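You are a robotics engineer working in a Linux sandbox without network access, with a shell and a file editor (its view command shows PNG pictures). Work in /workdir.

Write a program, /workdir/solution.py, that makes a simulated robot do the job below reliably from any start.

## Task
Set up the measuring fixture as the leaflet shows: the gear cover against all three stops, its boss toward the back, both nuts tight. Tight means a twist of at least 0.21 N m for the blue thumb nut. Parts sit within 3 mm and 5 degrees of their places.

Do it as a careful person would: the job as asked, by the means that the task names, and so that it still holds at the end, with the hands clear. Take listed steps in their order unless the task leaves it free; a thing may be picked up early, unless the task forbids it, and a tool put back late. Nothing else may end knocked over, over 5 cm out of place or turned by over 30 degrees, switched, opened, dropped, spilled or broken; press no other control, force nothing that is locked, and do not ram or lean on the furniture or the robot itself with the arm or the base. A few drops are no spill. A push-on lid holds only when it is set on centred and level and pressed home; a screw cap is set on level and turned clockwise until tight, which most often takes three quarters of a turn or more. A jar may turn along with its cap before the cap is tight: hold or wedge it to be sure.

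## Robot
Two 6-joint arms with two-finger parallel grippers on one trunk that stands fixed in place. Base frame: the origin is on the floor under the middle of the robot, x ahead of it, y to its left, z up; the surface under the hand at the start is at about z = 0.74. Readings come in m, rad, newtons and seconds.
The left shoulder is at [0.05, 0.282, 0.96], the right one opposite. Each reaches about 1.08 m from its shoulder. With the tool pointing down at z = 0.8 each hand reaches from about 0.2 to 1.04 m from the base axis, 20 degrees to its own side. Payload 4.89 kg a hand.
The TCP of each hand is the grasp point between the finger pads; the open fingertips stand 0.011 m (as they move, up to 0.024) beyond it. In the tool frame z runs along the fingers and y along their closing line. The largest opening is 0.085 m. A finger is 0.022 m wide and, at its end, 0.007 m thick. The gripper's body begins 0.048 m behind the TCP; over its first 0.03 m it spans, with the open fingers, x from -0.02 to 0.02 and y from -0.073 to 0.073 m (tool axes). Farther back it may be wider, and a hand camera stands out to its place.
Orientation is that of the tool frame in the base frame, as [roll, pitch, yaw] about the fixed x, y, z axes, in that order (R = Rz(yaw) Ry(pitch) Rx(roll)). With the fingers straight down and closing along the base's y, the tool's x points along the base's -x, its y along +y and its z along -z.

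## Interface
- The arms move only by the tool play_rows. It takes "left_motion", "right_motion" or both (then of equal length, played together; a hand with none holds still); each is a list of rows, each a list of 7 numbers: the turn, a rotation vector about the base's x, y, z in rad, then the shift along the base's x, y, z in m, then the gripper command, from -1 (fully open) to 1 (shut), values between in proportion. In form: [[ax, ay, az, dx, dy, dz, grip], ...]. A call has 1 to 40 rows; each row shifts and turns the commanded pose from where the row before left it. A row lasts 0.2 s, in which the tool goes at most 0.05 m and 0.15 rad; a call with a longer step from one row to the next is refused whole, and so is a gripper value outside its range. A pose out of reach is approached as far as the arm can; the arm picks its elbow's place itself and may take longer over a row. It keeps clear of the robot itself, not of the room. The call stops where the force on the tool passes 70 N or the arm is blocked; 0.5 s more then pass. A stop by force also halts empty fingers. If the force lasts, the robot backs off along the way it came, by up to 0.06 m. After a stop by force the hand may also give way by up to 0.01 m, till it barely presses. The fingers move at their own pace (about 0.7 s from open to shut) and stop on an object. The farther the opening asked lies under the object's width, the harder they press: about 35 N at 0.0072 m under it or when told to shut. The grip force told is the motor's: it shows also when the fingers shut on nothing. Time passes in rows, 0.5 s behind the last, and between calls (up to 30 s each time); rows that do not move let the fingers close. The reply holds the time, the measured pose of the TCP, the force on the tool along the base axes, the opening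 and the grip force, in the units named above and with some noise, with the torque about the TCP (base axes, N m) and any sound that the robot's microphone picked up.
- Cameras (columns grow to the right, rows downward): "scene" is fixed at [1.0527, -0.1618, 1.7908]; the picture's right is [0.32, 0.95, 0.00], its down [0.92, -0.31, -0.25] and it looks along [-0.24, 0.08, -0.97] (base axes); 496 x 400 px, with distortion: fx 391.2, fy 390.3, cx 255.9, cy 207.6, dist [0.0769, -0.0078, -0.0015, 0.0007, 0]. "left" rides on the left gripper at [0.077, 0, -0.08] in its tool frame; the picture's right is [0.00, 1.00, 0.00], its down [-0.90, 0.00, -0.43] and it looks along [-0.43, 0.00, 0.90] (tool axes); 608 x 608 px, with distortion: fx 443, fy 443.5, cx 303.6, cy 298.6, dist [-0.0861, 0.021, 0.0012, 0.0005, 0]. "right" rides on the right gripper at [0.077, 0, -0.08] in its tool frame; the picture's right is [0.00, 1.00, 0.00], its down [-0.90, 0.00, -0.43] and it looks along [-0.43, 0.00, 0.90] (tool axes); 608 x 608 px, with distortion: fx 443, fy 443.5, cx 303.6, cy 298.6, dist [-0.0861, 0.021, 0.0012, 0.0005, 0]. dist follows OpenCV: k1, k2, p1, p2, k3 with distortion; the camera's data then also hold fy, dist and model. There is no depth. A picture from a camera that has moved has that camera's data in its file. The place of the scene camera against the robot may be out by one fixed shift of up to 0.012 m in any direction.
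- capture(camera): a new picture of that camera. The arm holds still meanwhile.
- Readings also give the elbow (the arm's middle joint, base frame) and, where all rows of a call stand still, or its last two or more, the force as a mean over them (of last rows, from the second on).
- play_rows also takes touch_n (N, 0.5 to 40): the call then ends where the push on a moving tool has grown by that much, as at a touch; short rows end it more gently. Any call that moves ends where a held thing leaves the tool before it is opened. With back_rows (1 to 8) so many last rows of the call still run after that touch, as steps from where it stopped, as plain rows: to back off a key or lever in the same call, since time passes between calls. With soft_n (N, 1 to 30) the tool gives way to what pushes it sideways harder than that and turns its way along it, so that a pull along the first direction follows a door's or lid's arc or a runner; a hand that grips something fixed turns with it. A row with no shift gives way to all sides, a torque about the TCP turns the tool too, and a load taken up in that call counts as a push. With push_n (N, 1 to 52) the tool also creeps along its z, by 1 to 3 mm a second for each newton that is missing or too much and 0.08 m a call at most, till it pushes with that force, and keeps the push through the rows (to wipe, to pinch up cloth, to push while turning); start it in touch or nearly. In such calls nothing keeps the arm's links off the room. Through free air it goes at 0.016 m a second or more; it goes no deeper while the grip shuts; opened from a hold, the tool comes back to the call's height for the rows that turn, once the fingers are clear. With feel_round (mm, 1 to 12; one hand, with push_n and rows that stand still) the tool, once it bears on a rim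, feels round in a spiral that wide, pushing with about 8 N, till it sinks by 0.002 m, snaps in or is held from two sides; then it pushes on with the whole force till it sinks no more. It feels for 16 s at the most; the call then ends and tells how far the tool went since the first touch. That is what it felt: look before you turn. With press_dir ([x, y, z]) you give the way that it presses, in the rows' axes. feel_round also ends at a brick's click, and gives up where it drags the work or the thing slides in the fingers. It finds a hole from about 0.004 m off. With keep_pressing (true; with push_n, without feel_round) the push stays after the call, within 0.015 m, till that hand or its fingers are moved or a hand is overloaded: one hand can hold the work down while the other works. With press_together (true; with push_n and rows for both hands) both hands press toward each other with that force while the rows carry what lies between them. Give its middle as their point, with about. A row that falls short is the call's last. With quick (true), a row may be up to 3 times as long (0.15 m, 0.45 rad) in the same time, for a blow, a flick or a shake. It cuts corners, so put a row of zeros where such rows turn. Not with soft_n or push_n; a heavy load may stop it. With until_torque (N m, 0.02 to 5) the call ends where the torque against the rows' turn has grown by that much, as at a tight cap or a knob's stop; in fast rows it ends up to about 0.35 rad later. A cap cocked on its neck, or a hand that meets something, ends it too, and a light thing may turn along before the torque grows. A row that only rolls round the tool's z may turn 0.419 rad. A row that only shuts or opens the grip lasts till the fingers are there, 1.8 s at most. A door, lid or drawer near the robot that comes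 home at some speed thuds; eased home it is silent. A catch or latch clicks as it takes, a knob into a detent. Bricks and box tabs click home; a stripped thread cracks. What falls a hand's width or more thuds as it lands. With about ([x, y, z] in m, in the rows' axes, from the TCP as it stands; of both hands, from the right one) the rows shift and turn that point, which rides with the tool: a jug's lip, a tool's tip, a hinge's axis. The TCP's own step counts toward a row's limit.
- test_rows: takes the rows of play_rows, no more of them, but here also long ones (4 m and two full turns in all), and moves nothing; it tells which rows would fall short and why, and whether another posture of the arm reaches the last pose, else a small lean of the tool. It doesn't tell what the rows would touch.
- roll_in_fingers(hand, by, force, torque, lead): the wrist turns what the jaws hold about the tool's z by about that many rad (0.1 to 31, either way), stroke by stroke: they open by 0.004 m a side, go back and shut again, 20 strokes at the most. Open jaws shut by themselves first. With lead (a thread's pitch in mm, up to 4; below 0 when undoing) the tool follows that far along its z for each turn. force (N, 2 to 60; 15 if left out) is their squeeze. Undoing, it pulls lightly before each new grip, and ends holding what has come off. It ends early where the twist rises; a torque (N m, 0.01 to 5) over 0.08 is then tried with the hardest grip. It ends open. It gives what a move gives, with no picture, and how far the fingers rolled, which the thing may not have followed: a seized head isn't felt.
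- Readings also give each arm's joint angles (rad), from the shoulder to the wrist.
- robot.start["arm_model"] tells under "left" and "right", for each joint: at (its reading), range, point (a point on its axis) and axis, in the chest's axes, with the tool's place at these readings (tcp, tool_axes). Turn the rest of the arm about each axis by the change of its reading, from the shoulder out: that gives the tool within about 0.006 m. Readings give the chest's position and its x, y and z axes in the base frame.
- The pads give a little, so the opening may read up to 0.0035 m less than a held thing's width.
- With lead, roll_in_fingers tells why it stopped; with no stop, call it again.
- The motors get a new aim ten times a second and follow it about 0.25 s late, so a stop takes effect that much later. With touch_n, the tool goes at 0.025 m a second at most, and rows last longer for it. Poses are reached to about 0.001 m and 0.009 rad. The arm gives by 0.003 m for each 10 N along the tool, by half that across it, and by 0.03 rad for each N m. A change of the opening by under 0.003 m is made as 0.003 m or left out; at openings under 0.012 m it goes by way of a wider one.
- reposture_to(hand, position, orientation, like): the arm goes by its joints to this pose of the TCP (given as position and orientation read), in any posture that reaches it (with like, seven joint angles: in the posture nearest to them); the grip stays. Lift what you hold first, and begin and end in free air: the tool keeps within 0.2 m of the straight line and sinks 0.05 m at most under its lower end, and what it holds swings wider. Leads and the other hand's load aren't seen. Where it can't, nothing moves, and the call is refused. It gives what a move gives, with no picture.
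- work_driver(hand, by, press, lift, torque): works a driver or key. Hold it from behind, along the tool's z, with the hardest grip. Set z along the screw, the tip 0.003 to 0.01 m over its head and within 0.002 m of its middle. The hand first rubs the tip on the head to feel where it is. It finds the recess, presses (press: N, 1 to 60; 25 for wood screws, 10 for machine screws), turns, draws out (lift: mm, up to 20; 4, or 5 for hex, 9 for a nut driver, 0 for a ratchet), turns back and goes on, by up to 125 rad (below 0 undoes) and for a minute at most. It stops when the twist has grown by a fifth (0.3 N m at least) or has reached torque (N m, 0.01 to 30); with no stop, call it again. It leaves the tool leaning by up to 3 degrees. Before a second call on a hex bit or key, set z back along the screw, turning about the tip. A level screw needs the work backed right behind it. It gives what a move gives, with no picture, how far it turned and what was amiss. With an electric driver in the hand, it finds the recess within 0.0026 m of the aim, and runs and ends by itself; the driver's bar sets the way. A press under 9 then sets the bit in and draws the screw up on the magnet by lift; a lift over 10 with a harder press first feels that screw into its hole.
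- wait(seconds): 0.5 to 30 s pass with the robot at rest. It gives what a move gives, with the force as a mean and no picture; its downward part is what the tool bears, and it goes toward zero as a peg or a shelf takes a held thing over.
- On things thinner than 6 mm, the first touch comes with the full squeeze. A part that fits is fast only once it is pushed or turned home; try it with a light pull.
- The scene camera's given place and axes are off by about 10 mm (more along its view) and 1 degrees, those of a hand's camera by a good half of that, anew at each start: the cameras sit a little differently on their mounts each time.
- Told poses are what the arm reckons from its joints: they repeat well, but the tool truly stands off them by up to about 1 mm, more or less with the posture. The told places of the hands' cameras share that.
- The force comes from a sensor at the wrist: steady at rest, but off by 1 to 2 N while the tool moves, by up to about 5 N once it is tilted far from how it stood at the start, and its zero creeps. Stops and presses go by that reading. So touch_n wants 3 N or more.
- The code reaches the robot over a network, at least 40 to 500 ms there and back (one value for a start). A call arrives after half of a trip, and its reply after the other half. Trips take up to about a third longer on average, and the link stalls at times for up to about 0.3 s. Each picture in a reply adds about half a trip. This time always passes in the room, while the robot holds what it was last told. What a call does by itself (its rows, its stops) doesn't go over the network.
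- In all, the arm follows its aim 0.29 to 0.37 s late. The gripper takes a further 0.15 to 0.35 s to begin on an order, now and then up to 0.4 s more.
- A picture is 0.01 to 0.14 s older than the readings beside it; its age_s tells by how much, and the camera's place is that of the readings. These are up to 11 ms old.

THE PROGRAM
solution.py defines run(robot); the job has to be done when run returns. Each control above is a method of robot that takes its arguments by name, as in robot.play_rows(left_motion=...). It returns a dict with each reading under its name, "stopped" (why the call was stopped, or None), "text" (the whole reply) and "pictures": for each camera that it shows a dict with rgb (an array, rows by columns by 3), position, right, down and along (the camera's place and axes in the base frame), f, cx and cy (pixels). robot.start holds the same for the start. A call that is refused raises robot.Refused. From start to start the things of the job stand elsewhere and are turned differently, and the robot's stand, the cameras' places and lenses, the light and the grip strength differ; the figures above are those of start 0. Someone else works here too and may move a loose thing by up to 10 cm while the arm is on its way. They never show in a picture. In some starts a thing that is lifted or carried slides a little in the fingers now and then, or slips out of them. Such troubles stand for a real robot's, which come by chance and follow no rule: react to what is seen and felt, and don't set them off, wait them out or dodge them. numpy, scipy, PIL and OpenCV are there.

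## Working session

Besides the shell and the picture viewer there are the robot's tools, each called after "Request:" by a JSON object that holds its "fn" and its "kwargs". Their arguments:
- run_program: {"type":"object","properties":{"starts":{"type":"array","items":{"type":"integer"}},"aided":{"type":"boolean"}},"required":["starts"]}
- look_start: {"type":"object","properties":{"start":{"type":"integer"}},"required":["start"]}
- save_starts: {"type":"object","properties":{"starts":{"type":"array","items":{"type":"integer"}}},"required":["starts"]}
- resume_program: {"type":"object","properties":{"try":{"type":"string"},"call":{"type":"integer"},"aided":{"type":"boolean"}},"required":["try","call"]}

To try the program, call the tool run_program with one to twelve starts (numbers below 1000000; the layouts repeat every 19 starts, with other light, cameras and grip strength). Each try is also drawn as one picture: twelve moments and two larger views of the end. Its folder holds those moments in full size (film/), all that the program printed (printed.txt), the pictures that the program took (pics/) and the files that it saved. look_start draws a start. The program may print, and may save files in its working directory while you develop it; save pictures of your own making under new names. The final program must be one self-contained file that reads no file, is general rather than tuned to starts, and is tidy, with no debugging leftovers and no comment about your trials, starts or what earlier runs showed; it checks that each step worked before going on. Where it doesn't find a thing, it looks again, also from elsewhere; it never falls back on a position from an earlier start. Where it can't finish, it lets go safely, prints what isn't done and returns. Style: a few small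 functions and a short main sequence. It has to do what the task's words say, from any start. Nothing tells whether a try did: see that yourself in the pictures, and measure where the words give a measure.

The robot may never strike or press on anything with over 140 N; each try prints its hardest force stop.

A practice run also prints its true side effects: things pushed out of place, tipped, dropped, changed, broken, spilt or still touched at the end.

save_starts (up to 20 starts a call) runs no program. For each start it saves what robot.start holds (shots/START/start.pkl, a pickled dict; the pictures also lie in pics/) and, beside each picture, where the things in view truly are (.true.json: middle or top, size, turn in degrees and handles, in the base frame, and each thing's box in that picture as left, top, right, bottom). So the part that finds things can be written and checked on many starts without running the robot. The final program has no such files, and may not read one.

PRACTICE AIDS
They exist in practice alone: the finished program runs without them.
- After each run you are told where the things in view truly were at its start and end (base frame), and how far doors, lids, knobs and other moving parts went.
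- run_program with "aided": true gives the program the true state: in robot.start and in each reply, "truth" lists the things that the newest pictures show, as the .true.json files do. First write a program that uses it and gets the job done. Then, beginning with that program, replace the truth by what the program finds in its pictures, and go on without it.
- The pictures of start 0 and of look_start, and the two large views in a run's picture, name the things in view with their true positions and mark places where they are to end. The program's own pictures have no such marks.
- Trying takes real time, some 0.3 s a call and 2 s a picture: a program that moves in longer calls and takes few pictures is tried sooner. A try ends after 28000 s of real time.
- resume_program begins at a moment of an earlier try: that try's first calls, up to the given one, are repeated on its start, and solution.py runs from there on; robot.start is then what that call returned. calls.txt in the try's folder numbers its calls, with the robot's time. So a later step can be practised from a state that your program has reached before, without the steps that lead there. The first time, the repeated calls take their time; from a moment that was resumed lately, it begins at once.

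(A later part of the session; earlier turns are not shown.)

```bash
cd /workdir/dev; ls; ls src; wc -l src/*.py; cat src/p1_base.py src/p2_view.py
```

```text
a.png
b.png
base.py
build.py
c.png
cal0.py
cal1.py
cal_cam.pkl
cal_tcp.pkl
col.py
exp_survey.py
hooks.py
lib.py
m1.py
m2.py
m3.py
main.py
meas.py
mont.py
src
t0.png
t1.png
t_cal.py
t_dry.py
t_scene.py
t_scene2.py
t_see.py
worlds.pkl
p1_base.py
p2_view.py
p3_kinds.py
p4_see.py
p5_arm.py
p6_world.py
  137 src/p1_base.py
  151 src/p2_view.py
  119 src/p3_kinds.py
  179 src/p4_see.py
  174 src/p5_arm.py
  101 src/p6_world.py
  861 total
"""Set up the measuring fixture: rests, stops, gear cover, strap clamps, thumb nuts.

Lengths are in millimetres and angles in radians. A frame is a 4 x 4 matrix.
"""
from collections import namedtuple
from dataclasses import dataclass, field

import cv2
import numpy as np
from numpy.linalg import inv, norm
from scipy.optimize import least_squares
from scipy.spatial.transform import Rotation

RESTS, STOPS, STUDS = ("B3", "B5", "C4"), ("C2", "D3", "D5"), ("B2", "B6")
TABLE_Z = 740.0
PLATE_Z = TABLE_Z + 24


class Mishap(Exception):
    """A step went otherwise than planned; it may be tried again."""


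# ---------------------------------------------------------------- frames and solids

X, Y, Z = np.eye(3)
Solid = namedtuple("Solid", "frame half round")


def frame(place=(0, 0, 0), turn=(0, 0, 0)):
    """One frame, or a row of them, from places and rotation vectors."""
    place, turn = np.broadcast_arrays(place, turn)
    result = np.tile(np.eye(4), place.shape[:-1] + (1, 1))
    result[..., :3, :3], result[..., :3, 3] = Rotation.from_rotvec(np.array(turn)).as_matrix(), place
    return result


def turned(axis, angle):
    return frame(turn=np.multiply.outer(angle, axis))


def shifted(frames, by):
    return frame(by) @ frames


def apply(frames, points):
    return points @ frames[..., :3, :3].swapaxes(-1, -2) + frames[..., None, :3, 3]


def turn_between(a, b):
    return Rotation.from_matrix(b[:3, :3] @ a[:3, :3].T).as_rotvec()


def aligning(a, b):
    """The shortest turn that takes direction a to direction b."""
    axis = np.cross(a, b)
    return unit(axis) * np.arctan2(norm(axis), np.dot(a, b))


def unit(vectors):
    return vectors / (norm(vectors, axis=-1, keepdims=True) + 1e-9)


def circle(count):
    return np.arange(count) * 2 * np.pi / count


def box(low, high):
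    return Solid(frame(np.add(low, high) / 2), np.subtract(high, low) / 2, False)


def drum(radius, bottom, top, x=0, y=0):
    return box((x - radius, y - radius, bottom), (x + radius, y + radius, top))._replace(round=True)


def placed(where, solids):
    return [solid._replace(frame=where @ solid.frame) for solid in solids]


def corners(solid):
    """Points whose convex hull is the solid; drums have bevelled rims."""
    if not solid.round:
        signs = np.array([(i, j, k) for i in (-1, 1) for j in (-1, 1) for k in (-1, 1)])
        return apply(solid.frame, signs * solid.half)
    radius, _, half = solid.half
    rims = [(radius - 0.8, half), (radius, half - 0.8), (radius, 0.8 - half), (radius - 0.8, -half)]
    points = [(r * np.cos(a), r * np.sin(a), z) for r, z in rims for a in circle(32)]
    return apply(solid.frame, np.array(points))


def gaps(balls, solids, horizon=10):
    """The gap, up to the horizon, between each ball (x, y, z, radius) and the nearest solid."""
    flat = balls.reshape(-1, 4)
    result = np.full(len(flat), float(horizon))
    low, high = (flat[:, :3] - flat[:, 3:]).T.copy(), (flat[:, :3] + flat[:, 3:]).T.copy()
    for solid in solids:
        middle, span = solid.frame[:3, 3:], np.abs(solid.frame[:3, :3]) @ solid.half[:, None] + horizon
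        near = np.flatnonzero(((low < middle + span) & (high > middle - span)).all(0))
        local = np.abs((flat[near, :3] - middle.T) @ solid.frame[:3, :3])
        if solid.round:
            local[:, 0], local[:, 1] = np.hypot(local[:, 0], local[:, 1]), 0
        over = local - solid.half
        gap = norm(np.maximum(over, 0), axis=1) + np.minimum(over.max(1), 0) - flat[near, 3]
        result[near] = np.minimum(result[near], gap)
    return result.reshape(balls.shape[:-1])


def hidden(eye, points, solids):
    """Which points have the bounding box of a solid between them and the eye."""
    if not solids:
        return np.zeros(len(points), bool)
    local = apply(inv([solid.frame for solid in solids]), np.vstack([eye, points]))
    half = np.array([solid.half for solid in solids])[:, None]
    start, run = local[:, :1], local[:, 1:] - local[:, :1] + 1e-9
    near, far = (-half - start) / run, (half - start) / run
    enter, leave = np.minimum(near, far).max(2), np.maximum(near, far).min(2)
    return ((enter < leave) & (leave > 0) & ((1 - enter) * norm(run, axis=2) > 2.5)).any(0)


# ---------------------------------------------------------------- the kit, in the plate's frame

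def hole(name):
    return np.array([45.0 - 30 * "ABCD".index(name[0]), 30.0 * (int(name[1]) - 4), 0])


HOLES = np.array([hole(r + c) for r in "ABCD" for c in "1234567" if r + c not in STUDS])
RACK_HOLES = np.array([(x, y, -2.0) for x in (-90, -20) for y in (-290, -235, -180)])
BLOCKS = np.array([(75.0, -148, 14), (75.0, -248, 14)])
BOARD_Z = -16
KIT = [
    box((-900, -900, -100), (900, 900, TABLE_Z - PLATE_Z)),
    box((-160, -360, -24), (160, 360, BOARD_Z)),
    box((-68, -110, BOARD_Z), (68, 110, 0)),
    *[drum(4, 0, 60, *hole(name)[:2]) for name in STUDS],
    *[box((x - 14, -315, BOARD_Z), (x + 14, -155, -2)) for x in (-90, -20)],
    *[box((x - 14, y - 10, BOARD_Z), (x + 14, y + 10, z)) for x, y, z in BLOCKS],
]
LEAFLET_WIDTH, LEAFLET_DEPTH, LEAFLET_RIDGE = 420, 193, np.array([-152.0, 0, 263])


# ---------------------------------------------------------------- cameras

CAMERA_MOUNT = frame((77, 0, -80), -np.arcsin(0.43) * Y) @ turned(Z, np.pi / 2)


class View:
    """One picture with its lens and the place of its camera."""

    def __init__(self, picture, hand=None):
        axes = np.array([picture["right"], picture["down"], picture["along"]]).T
        self.told = frame(np.multiply(picture["position"], 1000), Rotation.from_matrix(axes).as_rotvec())
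        self.camera = self.told @ hand.mount if hand else self.told
        self.hand, self.opening = hand, hand.opening() if hand else None
        self.focus = np.array([picture["f"], picture["fy"]])
        self.centre = np.array([picture["cx"], picture["cy"]])
        self.dist = np.array(picture["dist"], float)
        self.rgb = np.asarray(picture["rgb"], np.float32)
        self.grey = self.rgb.mean(2)
        self.holes, self.maps = (np.zeros((0, 3)), np.zeros((0, 2))), {}

    @property
    def eye(self):
        return self.camera[:3, 3]

    @property
    def tool(self):
        return self.camera @ inv(CAMERA_MOUNT @ self.hand.mount)

    def project(self, points, camera=None):
        camera = self.camera if camera is None else camera
        local = (points - camera[:3, 3]) @ camera[:3, :3]
        u, v = np.moveaxis(np.clip(local[..., :2] / np.maximum(local[..., 2:], 1), -1.5, 1.5), -1, 0)
        k1, k2, p1, p2 = self.dist[:4]
        r = u * u + v * v
        radial = 1 + k1 * r + k2 * r * r + 2 * (p1 * v + p2 * u)
        return np.stack([u * radial + p2 * r, v * radial + p1 * r], -1) * self.focus + self.centre

    def ray(self, pixel):
        flat = np.reshape((pixel - self.centre) / self.focus, (1, 1, 2))
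        return unit(self.camera[:3, :3] @ np.append(cv2.undistortPoints(flat, np.eye(3), self.dist), 1))

    def ground(self, pixel, z):
        ray = self.ray(pixel)
        return self.eye + ray * (z - self.eye[2]) / ray[2]

    def inside(self, pixels, margin=2):
        return ((pixels > margin) & (pixels < np.subtract(self.grey.shape[::-1], margin + 1))).all(-1)


def sample(image, pixels):
    """Image values at a two-dimensional array of pixel places."""
    return cv2.remap(image, pixels.astype(np.float32), None, cv2.INTER_LINEAR, borderMode=cv2.BORDER_REPLICATE)


def grid(xs, ys):
    return np.stack(np.meshgrid(xs, ys, [0.0], indexing="ij"), -1)[:, :, 0]


# ---------------------------------------------------------------- the plate and the leaflet

def find_plate(view, guess, reach, swing):
    """Match the plate's pattern of holes within reach and swing of a guess; None if it isn't there."""
    def detail(image):
        return cv2.GaussianBlur(image, None, 1.0) - cv2.GaussianBlur(image, None, 4.0)

    near = grid(np.arange(-100, 101, 2), np.arange(-140, 141, 2))
    wide = grid(np.arange(-100 - reach, 101 + reach, 2), np.arange(-140 - reach, 141 + reach, 2))
    seen = detail(np.log(sample(view.grey, view.project(apply(guess, wide))) + 60))
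    best = (0.3, None)
    for angle in np.arange(-swing, swing + 0.01, 0.025):
        points = near @ turned(Z, angle)[:3, :3]
        on_plate = (np.abs(points[..., :2]) < (68, 110)).all(-1)
        in_hole = norm(points[:, :, None] - HOLES, axis=-1).min(-1) < 4.2
        pattern = detail((0.3 * on_plate - 1.0 * in_hole).astype(np.float32))
        _, score, _, (j, i) = cv2.minMaxLoc(cv2.matchTemplate(seen, pattern, cv2.TM_CCOEFF_NORMED))
        if score > best[0]:
            best = (score, guess @ frame((2 * i - reach, 2 * j - reach, 0), angle * Z))
    return best[1]


def find_holes(view, plate):
    """The empty holes that show in a close view: their places on the plate, and their pixels."""
    patch = grid(np.arange(-7, 7.1, 0.5), np.arange(-7, 7.1, 0.5)).reshape(-1, 3)
    radius = norm(patch, axis=1)
    middles = HOLES.copy()
    for _ in range(3):
        pixels = view.project(apply(plate, middles[:, None] + patch))
        grey = sample(view.grey, pixels)
        rim = grey[:, (radius > 5.5) & (radius < 6.5)]
        bright = np.median(rim, axis=1, keepdims=True) + 1
        dark = np.clip((0.85 - grey / bright) / 0.4, 0, 1) * (radius < 6)
        middles += dark @ patch / (dark.sum(1, keepdims=True) + 1e-6)
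    good = ((np.abs(dark.sum(1) / 4 / (np.pi * 16) - 1.05) < 0.25) & (rim.min(1) > 0.7 * bright[:, 0])
            & view.inside(pixels).all(1) & (norm(middles - HOLES, axis=1) < 5))
    return HOLES[good], view.project(apply(plate, middles[good]))


def hole_errors(view, plate, camera):
    places, pixels = view.holes
    return view.project(apply(plate, places), camera) - pixels


def calibrate(views, plate, hands):
    """Fit the plate's frame and the mount of each hand's camera to the holes seen. Returns the plate.

    A miss common to all holes of one view counts little: the arm stands a little off its told pose.
    """
    def unpack(x):
        mounts = {hand: frame(8 * m[:3], 0.015 * m[3:]) for hand, m in zip(hands, x[4:].reshape(-1, 6))}
        return plate @ frame(15 * x[:3], 0.03 * x[3] * Z), mounts

    def errors(x):
        fitted, mounts = unpack(x)
        misses = [hole_errors(v, fitted, v.told @ mounts[v.hand]) for v in views if len(v.holes[0])]
        return np.concatenate([x] + [3 * (m - 0.92 * m.mean(0)).ravel() for m in misses])

    plate, mounts = unpack(least_squares(errors, np.zeros(4 + 6 * len(hands)), loss="soft_l1").x)
    for hand in hands:
        hand.mount = mounts[hand]
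    for view in views:
        view.camera = view.told @ view.hand.mount
    return plate


def find_leaflet(view, plate):
    """The frame of the printed page's foot, by the bright rim of that page."""
    share = np.linspace(0.03, 0.97, 20)[:, None]
    side, slope = LEAFLET_WIDTH / 2 * Y, LEAFLET_RIDGE
    foot = side * (2 * share - 1)
    rim = np.vstack([foot, foot + slope, share * slope + side, share * slope - side])
    inward = np.repeat([unit(slope), -unit(slope), -Y, Y], len(share), axis=0) * 4
    white = view.rgb.min(2)

    def contrast(frames):
        inner, outer = (sample(white, view.project(apply(frames, rim + s * inward))) for s in (1, -1.5))
        return (np.clip(inner - outer, -30, 30) + 0.3 * inner).mean(1)

    best = plate @ frame((-180, 0, TABLE_Z - PLATE_Z))
    for reach, step, swing in (((80, 220), 5, np.arange(-0.2, 0.21, 0.025)), ((6, 6), 1.5, (-0.012, 0, 0.012))):
        offsets = grid(*[np.arange(-r, r + 1, step) for r in reach]).reshape(-1, 3)
        frames = [shifted(best @ turned(Z, a), offsets) for a in swing]
        best = np.concatenate(frames)[np.concatenate([contrast(f) for f in frames]).argmax()]
    return best


def leaflet_solids(where, margin=8):
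    pages = [(foot, LEAFLET_RIDGE - foot) for foot in (0 * X, -LEAFLET_DEPTH * X)]
    return [Solid(where @ frame(foot + slope / 2, np.arctan2(slope[0], slope[2]) * Y),
                  np.array([4, LEAFLET_WIDTH, norm(slope)]) / 2 + margin, False) for foot, slope in pages]
```

```bash
cd /workdir/dev; cat src/p3_kinds.py src/p4_see.py
```

```text
# ---------------------------------------------------------------- the parts and how they can be held

DOWN = turned(Y, np.pi)
PAD = 11
Grasp = namedtuple("Grasp", "frame width cost")


def tip_reach(opening):
    """How far the fingertips stand beyond the tool's point."""
    return np.sqrt(57.15 ** 2 - (opening / 2 - 4.9) ** 2) - 32


def pinch(x, z, tilt, width):
    """The tool with its fingertips at (x, 0, z), closing along y and tilted about y."""
    return frame((x, 0, z), (np.pi - tilt) * Y) @ frame(-tip_reach(width) * Z)


def drum_grasps(width, floor, tilts, side=None):
    """Grasps across a drum that keep the pads above the floor, and within side of its axis if given."""
    def across(tilt):
        return 6 * np.sin(tilt) if side is None else np.sign(tilt) * (side - PAD * np.cos(tilt))

    return [Grasp(pinch(across(t), floor + PAD * abs(np.sin(t)), t, width), width, 0.6 * t + (2 if side else 0))
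            for t in np.radians(tilts)]


def round_grasps(width, floor, lowest):
    slants = [s * t for t in (25, 35, 45, 55, 65) for s in (1, -1)]
    return drum_grasps(width, floor, range(-40, 41, 10)) + drum_grasps(width, lowest, slants, width / 2 - 2)


def cover_grasps():
    return [grasp._replace(frame=frame((4, 12, 0), angle * Z) @ grasp.frame)
            for angle in circle(24) for grasp in drum_grasps(32, 15, range(-30, 31, 15))]


def clamp_grasps():
    """Across the heel; or, to set it upright, from end to end."""
    flips = turned(Z, [0, np.pi])
    across = [pinch(-25 + 9 * np.sin(t), 33 - 9 * np.cos(t), t, 22) for t in np.radians(range(-60, 61, 10))]
    along = [frame((-2, 0, 0), np.pi / 2 * Z) @ pinch(np.sign(t) * (8.5 - PAD * np.cos(t)), 27, t, 72)
             for t in np.radians([-55, -45, -35, 35, 45, 55])]
    return ([Grasp(g @ f, 22, 1.0 - (g @ f)[0, 0]) for g in across for f in flips]
            + [Grasp(g @ f, 72, 3.0) for g in along for f in flips])


def ratio(a, b):
    return (a - b) / (a + b + 20)


def redness(r, g, b):
    return (ratio(r, g) - ratio(g, b).clip(0) - 0.04) / 0.3


def yellowness(r, g, b):
    return (np.minimum(ratio(g, b), 0.9 - 2 * ratio(r, g)) - 0.2) / 0.25


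def tealness(r, g, b):
    return (np.minimum(ratio(g, r), 0.3 + 2 * ratio(g, b)) - 0.04) / 0.24


def blueness(r, g, b):
    return (ratio(b, g) - 0.05) / 0.18


def blackness(r, g, b):
    return (110 - np.maximum(r, np.maximum(g, b))) / 70


@dataclass(eq=False)
class Kind:
    name: str
    count: int
    colour: object      # about 1 on the part and 0 off it, from red, green and blue
    body: list          # the solids that have this colour
    grasps: list
    postures: list      # the ways it may lie, apart from its heading
    rise: float         # how far above its place it hangs free
    round: bool = False
    shank: list = field(default_factory=list)
    twin: object = None         # a move that leaves its coloured outline as it is,
    mark: object = None         # and a solid whose edges tell the two apart

    def __post_init__(self):
        self.solids = self.body + self.shank
        self.pieces = [corners(solid) for solid in self.body]
        points = np.vstack(self.pieces)
        self.middle = (points.min(0) + points.max(0)) / 2
        self.radius = norm(points - self.middle, axis=1).max()


def peg(name, colour, height):
    shank = drum(3.75, -12, 0)
    return Kind(name, 3, colour, [drum(8, 0, height)], round_grasps(16, height - 15, height - 18.5),
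                turned(Y, [0, 1.0, np.pi / 2]), 20, True, [shank], frame(height * Z, np.pi * X), shank)


REST, STOP = peg("rest peg", yellowness, 18), peg("stop peg", redness, 30)
COVER = Kind("gear cover", 1, tealness, [box((-48, -32, 0), (48, 32, 12)), drum(16, 12, 28, 4, 12)],
             cover_grasps(), [frame()], 48, twin=turned(Z, np.pi), mark=drum(9.5, 27, 29, 4, 12))
CLAMP = Kind("strap clamp", 2, blackness, [box((-38, -11, 30), (34, 11, 40)), box((-38, -11, 0), (-24, 11, 30))],
             clamp_grasps(), [*turned(Y, [0, 0.49]), *turned(X, circle(4)[1:])], 36)
NUT = Kind("thumb nut", 2, blueness, [drum(13.6, 4, 17), drum(10, 0, 4)], round_grasps(28, 4, 2),
           turned(Y, [0, np.pi / 2, np.pi]), 26, True)
KINDS = REST, STOP, COVER, CLAMP, NUT


@dataclass(eq=False)
class Part:
    kind: Kind
    frame: np.ndarray
    done: bool = False

    @property
    def middle(self):
        return apply(self.frame, self.kind.middle[None])[0]


# ---------------------------------------------------------------- finding parts in pictures

FREE, STEADY, HELD = (8, 8, 8, 0.2, 0.2, 0.2), (2, 2, 1, 0.02, 0.02, 0.05), (1.5, 1, 1, 0.006, 0.03, 0.006)


def silhouette(view, pieces, where):
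    mask = np.zeros(view.grey.shape, np.uint8)
    for piece in pieces:
        hull = cv2.convexHull(view.project(apply(where, piece)).astype(np.float32))
        cv2.fillConvexPoly(mask, (hull * 16).astype(np.int32), 1, shift=4)
    return mask


def fingers(view):
    return placed(view.tool, finger_solids(view.opening)) if view.hand else []


def colour_map(view, kind):
    if kind not in view.maps:
        smooth = cv2.GaussianBlur(view.rgb, None, 0.7) * 165 / np.median(view.grey[:380])
        view.maps[kind] = kind.colour(*np.moveaxis(smooth, 2, 0)).clip(0, 1).astype(np.float32)
    return view.maps[kind]


def outline(view, pieces, where, blockers):
    """The visible points of a shape's outline, in its own frame, and their outward normals in the picture."""
    points, normals = [], []
    for piece in pieces:
        flat = view.project(apply(where, piece))
        ring = cv2.convexHull(flat.astype(np.float32), returnPoints=False)[:, 0]
        ring = np.append(ring, ring[0])
        runs = np.diff(flat[ring], axis=0)
        along = np.append(0, np.cumsum(norm(runs, axis=1)))
        at = np.linspace(0, along[-1], int(np.clip(along[-1] / 3, 12, 150)) + 2)[1:-1]
        points.append(np.stack([np.interp(at, along, c) for c in piece[ring].T], 1))
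        normals.append(unit(runs[np.searchsorted(along, at) - 1]) @ [[0, -1], [1, 0]])
    points, normals = np.vstack(points), np.vstack(normals)
    pixels = view.project(apply(where, points))
    keep = ((sample(silhouette(view, pieces, where), (pixels + 2.5 * normals)[None])[0] == 0)
            & view.inside(pixels, 5) & ~hidden(view.eye, apply(where, points), blockers + fingers(view)))
    return points[keep], normals[keep]


def find_edges(view, kind, pixels, normals, reach):
    """How far along each normal the part's colour ends, and whether it does so at all."""
    def along(offsets):
        return pixels[:, None] + offsets[..., None] * normals[:, None]

    steps = np.arange(-reach - 2, reach + 3.0)
    profile = sample(colour_map(view, kind), along(steps))
    drops = profile[:, :-4] - profile[:, 4:]
    offsets = steps[2:-2][(drops - 0.3 * np.abs(steps[2:-2]) / reach).argmax(1)]
    for _ in range(3):
        rgb = sample(view.rgb, along(offsets[:, None] + np.linspace(-2.5, 2.5, 11)))
        rgb -= rgb[:, -2:].mean(1, keepdims=True)
        inner = rgb[:, :2].mean(1, keepdims=True)
        share = ((rgb * inner).sum(2) / ((inner ** 2).sum(2) + 1)).clip(0, 1)
        offsets = offsets + (share.mean(1) - 0.5) * 5.5
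    return offsets, drops.max(1) > 0.3


def refine(kind, guess, views, blockers, slack=FREE, axes=np.eye(4)):
    """Fit the part's outline to the pictures. Returns its frame and the share of the outline that fits.

    slack is the doubt in the guess: shifts along the given axes, then turns about them.
    """
    pivot = axes.copy()
    pivot[:3, 3] = Part(kind, guess).middle
    x = np.zeros(6)
    for reach in (12, 8, 5, 4, 3, 3):
        steps = (x + np.vstack([np.zeros(6), 1e-3 * np.eye(6)])) * slack
        trials = pivot @ frame(steps[:, :3], steps[:, 3:]) @ inv(pivot) @ guess
        rows, fits = [np.c_[np.eye(6), -x]], [np.zeros(1, bool)]
        for view in views:
            points, normals = outline(view, kind.pieces, trials[0], blockers)
            if len(points) >= 8:
                pixels = view.project(apply(trials, points))
                offsets, found = find_edges(view, kind, pixels[0], normals, reach)
                slopes = 1e3 * ((pixels[1:] - pixels[0]) * normals).sum(2).T
                weights = found / np.sqrt(1 + (offsets * 3 / reach) ** 4) * 12 / np.sqrt(len(points))
                rows.append(np.c_[slopes, offsets] * weights[:, None])
                fits.append(found & (np.abs(offsets) < 1.5))
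        rows = np.vstack(rows)
        x = x + np.linalg.lstsq(rows[:, :6], rows[:, 6], rcond=None)[0]
    return trials[0], np.concatenate(fits).mean()


def mark_shown(kind, where, views, blockers):
    """The evidence that the edges of the kind's mark lie where this frame puts them."""
    evidence = 0
    for view in views:
        own = placed(where, [box(*np.add(s.frame[:3, 3], np.outer((-1, 1), s.half - (1.5, 1.5, 0.5))))
                             for s in kind.body])
        points, normals = outline(view, [corners(kind.mark)], where, blockers + own)
        if len(points):
            across = view.project(apply(where, points))[:, None] + np.arange(-3, 3.1)[:, None] * normals[:, None]
            rgb = np.log(sample(view.rgb, across) + 20)
            steps = (rgb[:, 2:] - rgb[:, :-2])[:, 1:-1]
            evidence += (np.abs(steps).max((1, 2)).clip(0, 0.2) - 0.08).sum()
    return evidence


def best_shift(view, signed, kind, where):
    """Slide the part's silhouette over a map that is 1 on its colour and -1 elsewhere: score, middle's pixel."""
    mask = silhouette(view, kind.pieces, where)
    x, y, w, h = cv2.boundingRect(mask)
    middle = Part(kind, where).middle
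    reach = int(view.focus[0] * (10 + kind.radius / 2) / norm(middle - view.eye))
    if not w:
        return 0, view.project(middle)
    patch = cv2.getRectSubPix(signed, (w + 2 * reach, h + 2 * reach), (x + (w - 1) / 2, y + (h - 1) / 2))
    scores = cv2.matchTemplate(patch, mask[y:y + h, x:x + w].astype(np.float32), cv2.TM_CCORR)
    _, score, _, at = cv2.minMaxLoc(scores)
    return score / reach ** 2, view.project(middle) + at - reach


def fit_near(kind, spot, maps, blockers):
    """Try each posture and heading about a spot in the views' signed maps. Returns a frame and its fit."""
    guesses = []
    for posture in kind.postures:
        for angle in circle(1 if kind.round and abs(posture[2, 2]) > 0.99 else 24):
            where = frame(spot, angle * Z) @ posture @ frame(-kind.middle)
            scores, pixels = zip(*[best_shift(view, signed, kind, where) for view, signed in maps.items()])
            across = [np.eye(3) - np.outer(*[view.ray(pixel)] * 2) for view, pixel in zip(maps, pixels)]
            pulls = [a @ (view.eye - spot) for a, view in zip(across, maps)]
            shift = np.linalg.solve(sum(across) + 0.003 * np.eye(3), sum(pulls))
            guesses.append((sum(scores), shifted(where, shift)))
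    guesses.sort(key=lambda guess: -guess[0])
    views = list(maps)
    where, fit = max((refine(kind, guess, views, blockers) for _, guess in guesses[:4]), key=lambda pair: pair[1])
    if kind.mark:
        where = max((where, where @ kind.twin), key=lambda w: mark_shown(kind, w, views, blockers) + 3 * w[2, 2])
    return refine(kind, where, views, blockers)


def blobs(view, signed, kind, blockers):
    """Patches of about the part's size: how far off the picture's middle, the spot on the table, the mask."""
    solid = cv2.morphologyEx((signed > 0).astype(np.uint8), cv2.MORPH_OPEN, np.ones((3, 3)))
    count, labels, stats, middles = cv2.connectedComponentsWithStats(solid)
    for k in range(1, count):
        spot = view.ground(middles[k], PLATE_Z - 3)
        share = stats[k, 4] / np.pi / (view.focus[0] * kind.radius / norm(spot - view.eye)) ** 2
        if 0.08 < share < 2 and 0 < view.eye[2] - spot[2] > 0.45 * norm(spot - view.eye):
            if not hidden(view.eye, spot[None] + 10 * Z, blockers)[0]:
                yield norm(middles[k] - view.centre), spot, view, labels == k


def find_parts(kind, count, views, known, blockers):
    """Look for so many more parts of a kind, beside the known ones."""
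    def erase(mask_of):
        for view, signed in maps.items():
            signed[cv2.dilate(mask_of(view), np.ones((5, 5))) > 0] = -0.3

    def shows(view, spot):
        points = spot + kind.radius * 0.6 * np.vstack([X, -X, Y, -Y]) + 8 * Z
        return view.inside(view.project(points)).all() and not hidden(view.eye, points, blockers + fingers(view)).any()

    maps, found = {view: 2 * colour_map(view, kind) - 1 for view in views}, []
    erase(lambda view: silhouette(view, [corners(s) for s in fingers(view)], np.eye(4)))
    for part in known:
        erase(lambda view: silhouette(view, part.kind.pieces, part.frame))
    seeds = sorted((seed for view in views for seed in blobs(view, maps[view], kind, blockers)), key=lambda s: s[0])
    for _, spot, seen_in, mask in 2 * seeds:
        if len(found) == count or (maps[seen_in][mask] > 0).mean() < 0.35:
            continue
        usable = sorted((v for v in views if shows(v, spot)), key=lambda v: norm(v.eye - spot))
        if len(usable) < 2:
            continue
        where, fit = fit_near(kind, spot, {view: maps[view] for view in usable[:4]}, blockers)
        part = Part(kind, where)
        if fit > 0.55 and -22 < part.middle[2] - PLATE_Z < 70:
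            part.fit = fit, len(usable)
            found.append(part)
            erase(lambda view: silhouette(view, kind.pieces, where))
        else:
            maps[seen_in][mask] = -0.3
    return found
```

```bash
cd /workdir/dev; cat src/p5_arm.py src/p6_world.py
```

```text
# ---------------------------------------------------------------- arms

UPPER_ARM, FOREARM, ARM_OFFSET, WRIST_LINK, HAND_LENGTH = 425, 392, 134, 100, 242
REACH, WRIST_RANGE, WIDEST = 806, 2.95, 85


def hand_balls(opening):
    """Balls (x, y, z, radius) in the tool's frame that cover the hand, with a margin."""
    h, tip = opening / 2, tip_reach(opening)
    half = [(x, h + 3.5, tip - z, 4) for x in (-8.5, 0, 8.5) for z in (2.5, 11, 20, 30)]
    half += [(0, h + 7.5, tip - z, 8) for z in (12, 24, 36)] + [(x, h + 7, tip - 47, 10) for x in (-12, 12)]
    half += [(0, h + 24, tip - 52, 15), (0, h / 2 + 42, -54, 17), (0, 58, -80, 22), (0, 28, -67, 28)]
    middle = [(0, 0, -67, 28), (-42, 0, -95, 26), (-42, 0, -112, 26), (82, 0, -97, 30), (52, 0, -105, 22)]
    middle += [(0, 0, z, 50) for z in (-120, -155, -190, -225, -255)]
    return np.vstack([half, np.multiply(half, (1, -1, 1, 1)), middle])


def finger_solids(opening):
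    h, tip = opening / 2, tip_reach(opening)
    half = [((-11, h + 1, tip - 38), (11, h + 7, tip)), ((-8, h + 1, tip - 42), (8, h + 14, tip - 6)),
            ((-20, h, -72), (20, h + 15, tip - 39)), ((-14, h, -72), (14, h + 38, tip - 42))]
    return placed(turned(Z, np.pi), [box(*b) for b in half]) + [box(*b) for b in half]


def part_balls(kind):
    return np.array([(*point, 1.0) for solid in kind.solids for point in np.vstack([
        apply(solid.frame, grid(*[np.linspace(-h, h, int(h / 5) + 2) * (0.75 if solid.round else 1)
                                  for h in solid.half[:2]]).reshape(-1, 3) + s * solid.half[2] * Z)
        for s in (-1, 1)])])


def moved_balls(frames, balls):
    places = apply(frames, balls[:, :3])
    return np.concatenate([places, np.broadcast_to(balls[:, 3:], places.shape[:-1] + (1,))], -1)


class Arm:
    """The posture that an arm takes, elbow up, for each of a row of tool frames."""

    def __init__(self, hand, tools):
        along = tools[:, :3, 2]
        centre = tools[:, :3, 3] - HAND_LENGTH * along
        x, y, _ = (centre - hand.shoulder).T
        pan = np.arctan2(y, x) + hand.outward * np.arcsin(ARM_OFFSET / np.hypot(x, y).clip(200))
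        self.ahead = np.stack([np.cos(pan), np.sin(pan), 0 * pan], 1)
        across = np.cross(Z, self.ahead)
        link = np.cross(along, across)
        upright, link = norm(link, axis=1), unit(link)
        out = hand.outward * across
        wrist = centre - WRIST_LINK * link + ARM_OFFSET * out
        r, h = ((wrist - hand.shoulder) * self.ahead).sum(1), wrist[:, 2] - hand.shoulder[2]
        span = np.hypot(r, h)
        bend = np.arccos(((UPPER_ARM ** 2 + span ** 2 - FOREARM ** 2) / (2 * UPPER_ARM * span)).clip(-1, 1))
        lift = (np.arctan2(h, r) + bend)[:, None]
        elbow = hand.shoulder + UPPER_ARM * (np.cos(lift) * self.ahead + np.sin(lift) * Z)
        self.spare = np.where((upright > 0.35) & (r > 180), REACH - span, -1e3)
        self.roll = np.arctan2((link * tools[:, :3, 1]).sum(1), -(link * tools[:, :3, 0]).sum(1))
        spine = [(centre - WRIST_LINK / 2 * link, 54)] + [(wrist - d * out, 54) for d in (-20, 40, 95, 150)]
        spine += [(wrist + s * (elbow - wrist), 52) for s in np.linspace(0.12, 0.88, 7)]
        spine += [(elbow - d * out, 70) for d in (0, 70, 140)]
        self.balls = np.stack([np.c_[points, np.full(len(points), radius)] for points, radius in spine], 1)


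def body_gaps(hand, tools, balls, solids):
    return gaps(np.concatenate([moved_balls(tools, balls), Arm(hand, tools).balls], 1), solids)


def strain(hand, tools, opening, solids):
    """What it costs to stand in each tool frame: infinite if out of reach or in a collision."""
    arm = Arm(hand, tools)
    cost = (np.exp(-arm.spare.clip(0) / 12) * 3 + 0.03 * arm.roll ** 2 + (np.abs(arm.roll) > 2.75)
            + 2 * np.arccos(-tools[:, 2, 2].clip(-1, 1)) ** 2)
    cost[(arm.spare < 0) | (np.abs(arm.roll) > WRIST_RANGE) | (tools[:, 2, 2] > -0.3)] = np.inf
    free = np.isfinite(cost)
    gap = body_gaps(hand, tools[free], hand_balls(opening), solids)
    cost[free] += np.where(gap.min(1) < 0, np.inf, 0.3 * np.sqrt(((6 - gap).clip(0) ** 2).sum(1)))
    return cost


def glide(a, b, laps=0):
    """Closely spaced tool frames from a to b; the tool leans over directly and rolls by so many extra laps."""
    leans = [aligning(-Z, f[:3, 2]) for f in (a, b)]
    spins = [(frame(turn=-lean) @ f)[:2, 1] for lean, f in zip(leans, (a, b))]
    spins = np.unwrap([np.arctan2(-x, y) for x, y in spins]) + (0, 2 * np.pi * laps)
    turn = norm(leans[1] - leans[0]) + abs(spins[1] - spins[0])
    count = 3 * int(max(norm(b[:3, 3] - a[:3, 3]) / 46, turn / 0.145) + 1) + 1
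    return (frame(np.linspace(a[:3, 3], b[:3, 3], count), np.linspace(*leans, count))
            @ turned(Z, np.linspace(*spins, count)) @ DOWN)


def within_reach(hand, tools):
    for _ in range(3):
        arm = Arm(hand, tools)
        tools = shifted(tools, arm.ahead * arm.spare.clip(-100, 0)[:, None])
    return tools


def route(hand, target, balls, solids):
    """The lowest clear way to the target, as legs up, across and down."""
    start = hand.aim
    laps = min((0, 1, -1), key=lambda n: np.abs(np.unwrap(Arm(hand, glide(start, target, n)).roll)).max().round(3))
    best = (-np.inf, None)
    for lift in range(0, 330, 15):
        level = min(start[2, 3], target[2, 3]) + lift
        ends = [shifted(f, Z * max(0, level - f[2, 3])) for f in (start, target)]
        across = within_reach(hand, glide(*ends, laps))
        legs = glide(start, across[0]), across, glide(across[-1], target)
        up, over, down = (body_gaps(hand, leg, balls, solids).min(1) for leg in legs)
        room = min(over.min() - 9, up.min() - min(up[0] - 1, 0), down.min() - min(down[-1] - 1, 0))
        best = max(best, (room, legs), key=lambda pair: pair[0])
        if room >= 0:
            break
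    if best[0] < -8:
        raise Mishap("no clear way for the arm")
    return best[1]


class Hand:
    """One arm with its gripper and camera. aim is the frame that the tool was last told to take."""

    def __init__(self, robot, side):
        self.robot, self.side, self.outward = robot, side, 1 if side == "left" else -1
        self.shoulder = 1000 * np.add(robot.start["chest position"], robot.start["arm_model"][side]["point"][0])
        self.home = frame(self.shoulder + (500, 110 * self.outward, 160)) @ DOWN
        self.reply, self.mount, self.bias = robot.start, np.eye(4), np.zeros(3)
        self.aim, self.grip = self.tool(), -1.0

    def read(self, name):
        return np.array(self.reply[f"{self.side}_{name}"], float)

    def tool(self):
        turn = Rotation.from_euler("xyz", self.read("orientation")).as_rotvec()
        return frame(1000 * self.read("position") + self.bias, turn)

    def opening(self):
        return 1000 * float(self.read("grip_width"))

    def rows(self, frames, step=49, swing=0.149):
        rows = []
        for target in frames:
            turn, shift = turn_between(self.aim, target), target[:3, 3] - self.aim[:3, 3]
            count = int(max(norm(shift) / step, norm(turn) / swing)) + 1
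            rows += [[*(turn / count), *(shift / count / 1000), self.grip]] * count
            self.aim = target
        return rows

    def play(self, rows, **options):
        """Returns whether the rows were stopped, which only a guarded move may be."""
        for first in range(0, len(rows), 40):
            motion = np.array(rows[first:first + 40], float).tolist()
            self.reply = self.robot.play_rows(**{f"{self.side}_motion": motion}, **options)
            if self.reply["stopped"]:
                self.aim = self.tool()
                if not options:
                    raise Mishap(self.reply["stopped"])
                return True
        return False

    def move(self, target, step=49, **options):
        return self.play(self.rows([target], step), **options)

    def travel(self, target, solids, load=()):
        balls = np.vstack([hand_balls(self.opening()), *load])
        legs = [leg for leg in route(self, target, balls, solids) if not np.allclose(leg[0], leg[-1], atol=1e-3)]
        self.play([row for leg in legs for row in self.rows([*leg[3::3], leg[-1]])])

    def set_opening(self, opening):
        self.grip = float(np.clip(1 - 2 * opening / WIDEST, -1, 1))
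        self.move(self.aim)

    def capture(self):
        return View(self.robot.capture(camera=self.side)["pictures"][self.side], self)


# ---------------------------------------------------------------- the workplace

class World:
    """Both hands and all that is known of the plate, the leaflet and the parts."""

    def __init__(self, robot):
        self.robot = robot
        self.hands = [Hand(robot, "right"), Hand(robot, "left")]
        self.plate = self.leaflet = None
        self.doubt = 40
        self.parts = []

    def solids(self, without=None):
        found = placed(self.plate, KIT + leaflet_solids(self.leaflet, 8 + self.doubt))
        return found + [s for part in self.parts if part is not without for s in placed(part.frame, part.kind.solids)]

    def at(self, place):
        return apply(self.plate, np.array([place], float))[0]

    def park(self, hands):
        for hand in hands:
            if norm(hand.aim[:3, 3] - hand.home[:3, 3]) > 20:
                hand.travel(hand.home, self.solids())

    def go(self, hand, target, load=(), without=None):
        self.park([other for other in self.hands if other is not hand])
        hand.travel(target, self.solids(without), load)

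    def scene(self):
        return View(self.robot.capture(camera="scene")["pictures"]["scene"])

    def look(self, hand):
        """Take a picture, and tie it and the hand to the plate's holes where these show."""
        view = hand.capture()
        view.holes = find_holes(view, self.plate)
        if len(view.holes[0]) >= 3 and not self.doubt:
            def camera(x):
                return view.camera @ frame(x[:3], 0.003 * x[3:])

            fit = least_squares(lambda x: np.r_[x, 2 * hole_errors(view, self.plate, camera(x)).ravel()],
                                np.zeros(6), loss="soft_l1")
            view.camera = camera(fit.x)
        hand.bias += view.tool[:3, 3] - hand.tool()[:3, 3]
        hand.aim = view.tool
        return view

    def look_at(self, hand, spot, offset, twist=0):
        """Look at a spot from about that offset, turning the hand by about that twist on the way."""
        inward = unit((hand.shoulder - spot) * (1, 1, 0))
        eyes = spot + offset + np.outer([0, 50, 100, 160, 220], inward)
        tools = np.concatenate([frame(eye, aligning(Z, spot - eye)) @ turned(Z, circle(24)) for eye in eyes])
        tools = tools @ inv(CAMERA_MOUNT)
        rolls = Arm(hand, np.concatenate([tools, [hand.aim]])).roll
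        cost = (strain(hand, tools, WIDEST, self.solids()) + np.repeat(np.arange(len(eyes)), 24)
                + 2 * np.abs(np.abs(rolls[:-1] - rolls[-1]) - twist))
        if not np.isfinite(cost.min()):
            return None
        if hand.grip > -1:
            hand.set_opening(WIDEST)
        self.go(hand, tools[cost.argmin()])
        return self.look(hand)


def find_workplace(world):
    """Lift the hands clear, and find the plate and the leaflet in the scene camera's picture."""
    for hand in world.hands:
        hand.play(hand.rows([shifted(hand.aim, Z * max(0, hand.home[2, 3] - hand.aim[2, 3])), hand.home]))
    for _ in range(3):
        view = world.scene()
        world.plate = find_plate(view, frame((800, 0, PLATE_Z)), 300, 0.5)
        if world.plate is not None:
            world.leaflet = inv(world.plate) @ find_leaflet(view, world.plate)
            return
    raise Mishap("the plate is not in view")


PLATE_VIEWS = ((-40, 0, 330), 0), ((0, -80, 230), 1.4), ((80, 30, 230), 1.4), ((-80, 40, 220), 1.4)


def calibrate_hand(world, hand, views):
    for offset, twist in PLATE_VIEWS:
        view = world.look_at(hand, world.at((0, 0, 0)), offset, twist)
        seen = view and find_plate(view, world.plate, 60, 0.05)
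        if seen is not None:
            view.holes = find_holes(view, seen)
            views.append(view)
            world.plate = calibrate(views, world.plate, world.hands)
            world.doubt = 8


def survey(world):
    views, plate_views = [], []
    for hand, spots in zip(world.hands, ([(-90, -250), (80, -250)], [(-20, 270)])):
        calibrate_hand(world, hand, plate_views)
        for k, (x, y) in enumerate(spots):
            for side in (1, -1)[::1 - 2 * (k % 2)]:
                views.append(world.look_at(hand, world.at((x, y, -10)), (-30, -hand.outward * side * 90, 350)))
    world.doubt = 0
    return plate_views + [v for v in views if v]
```

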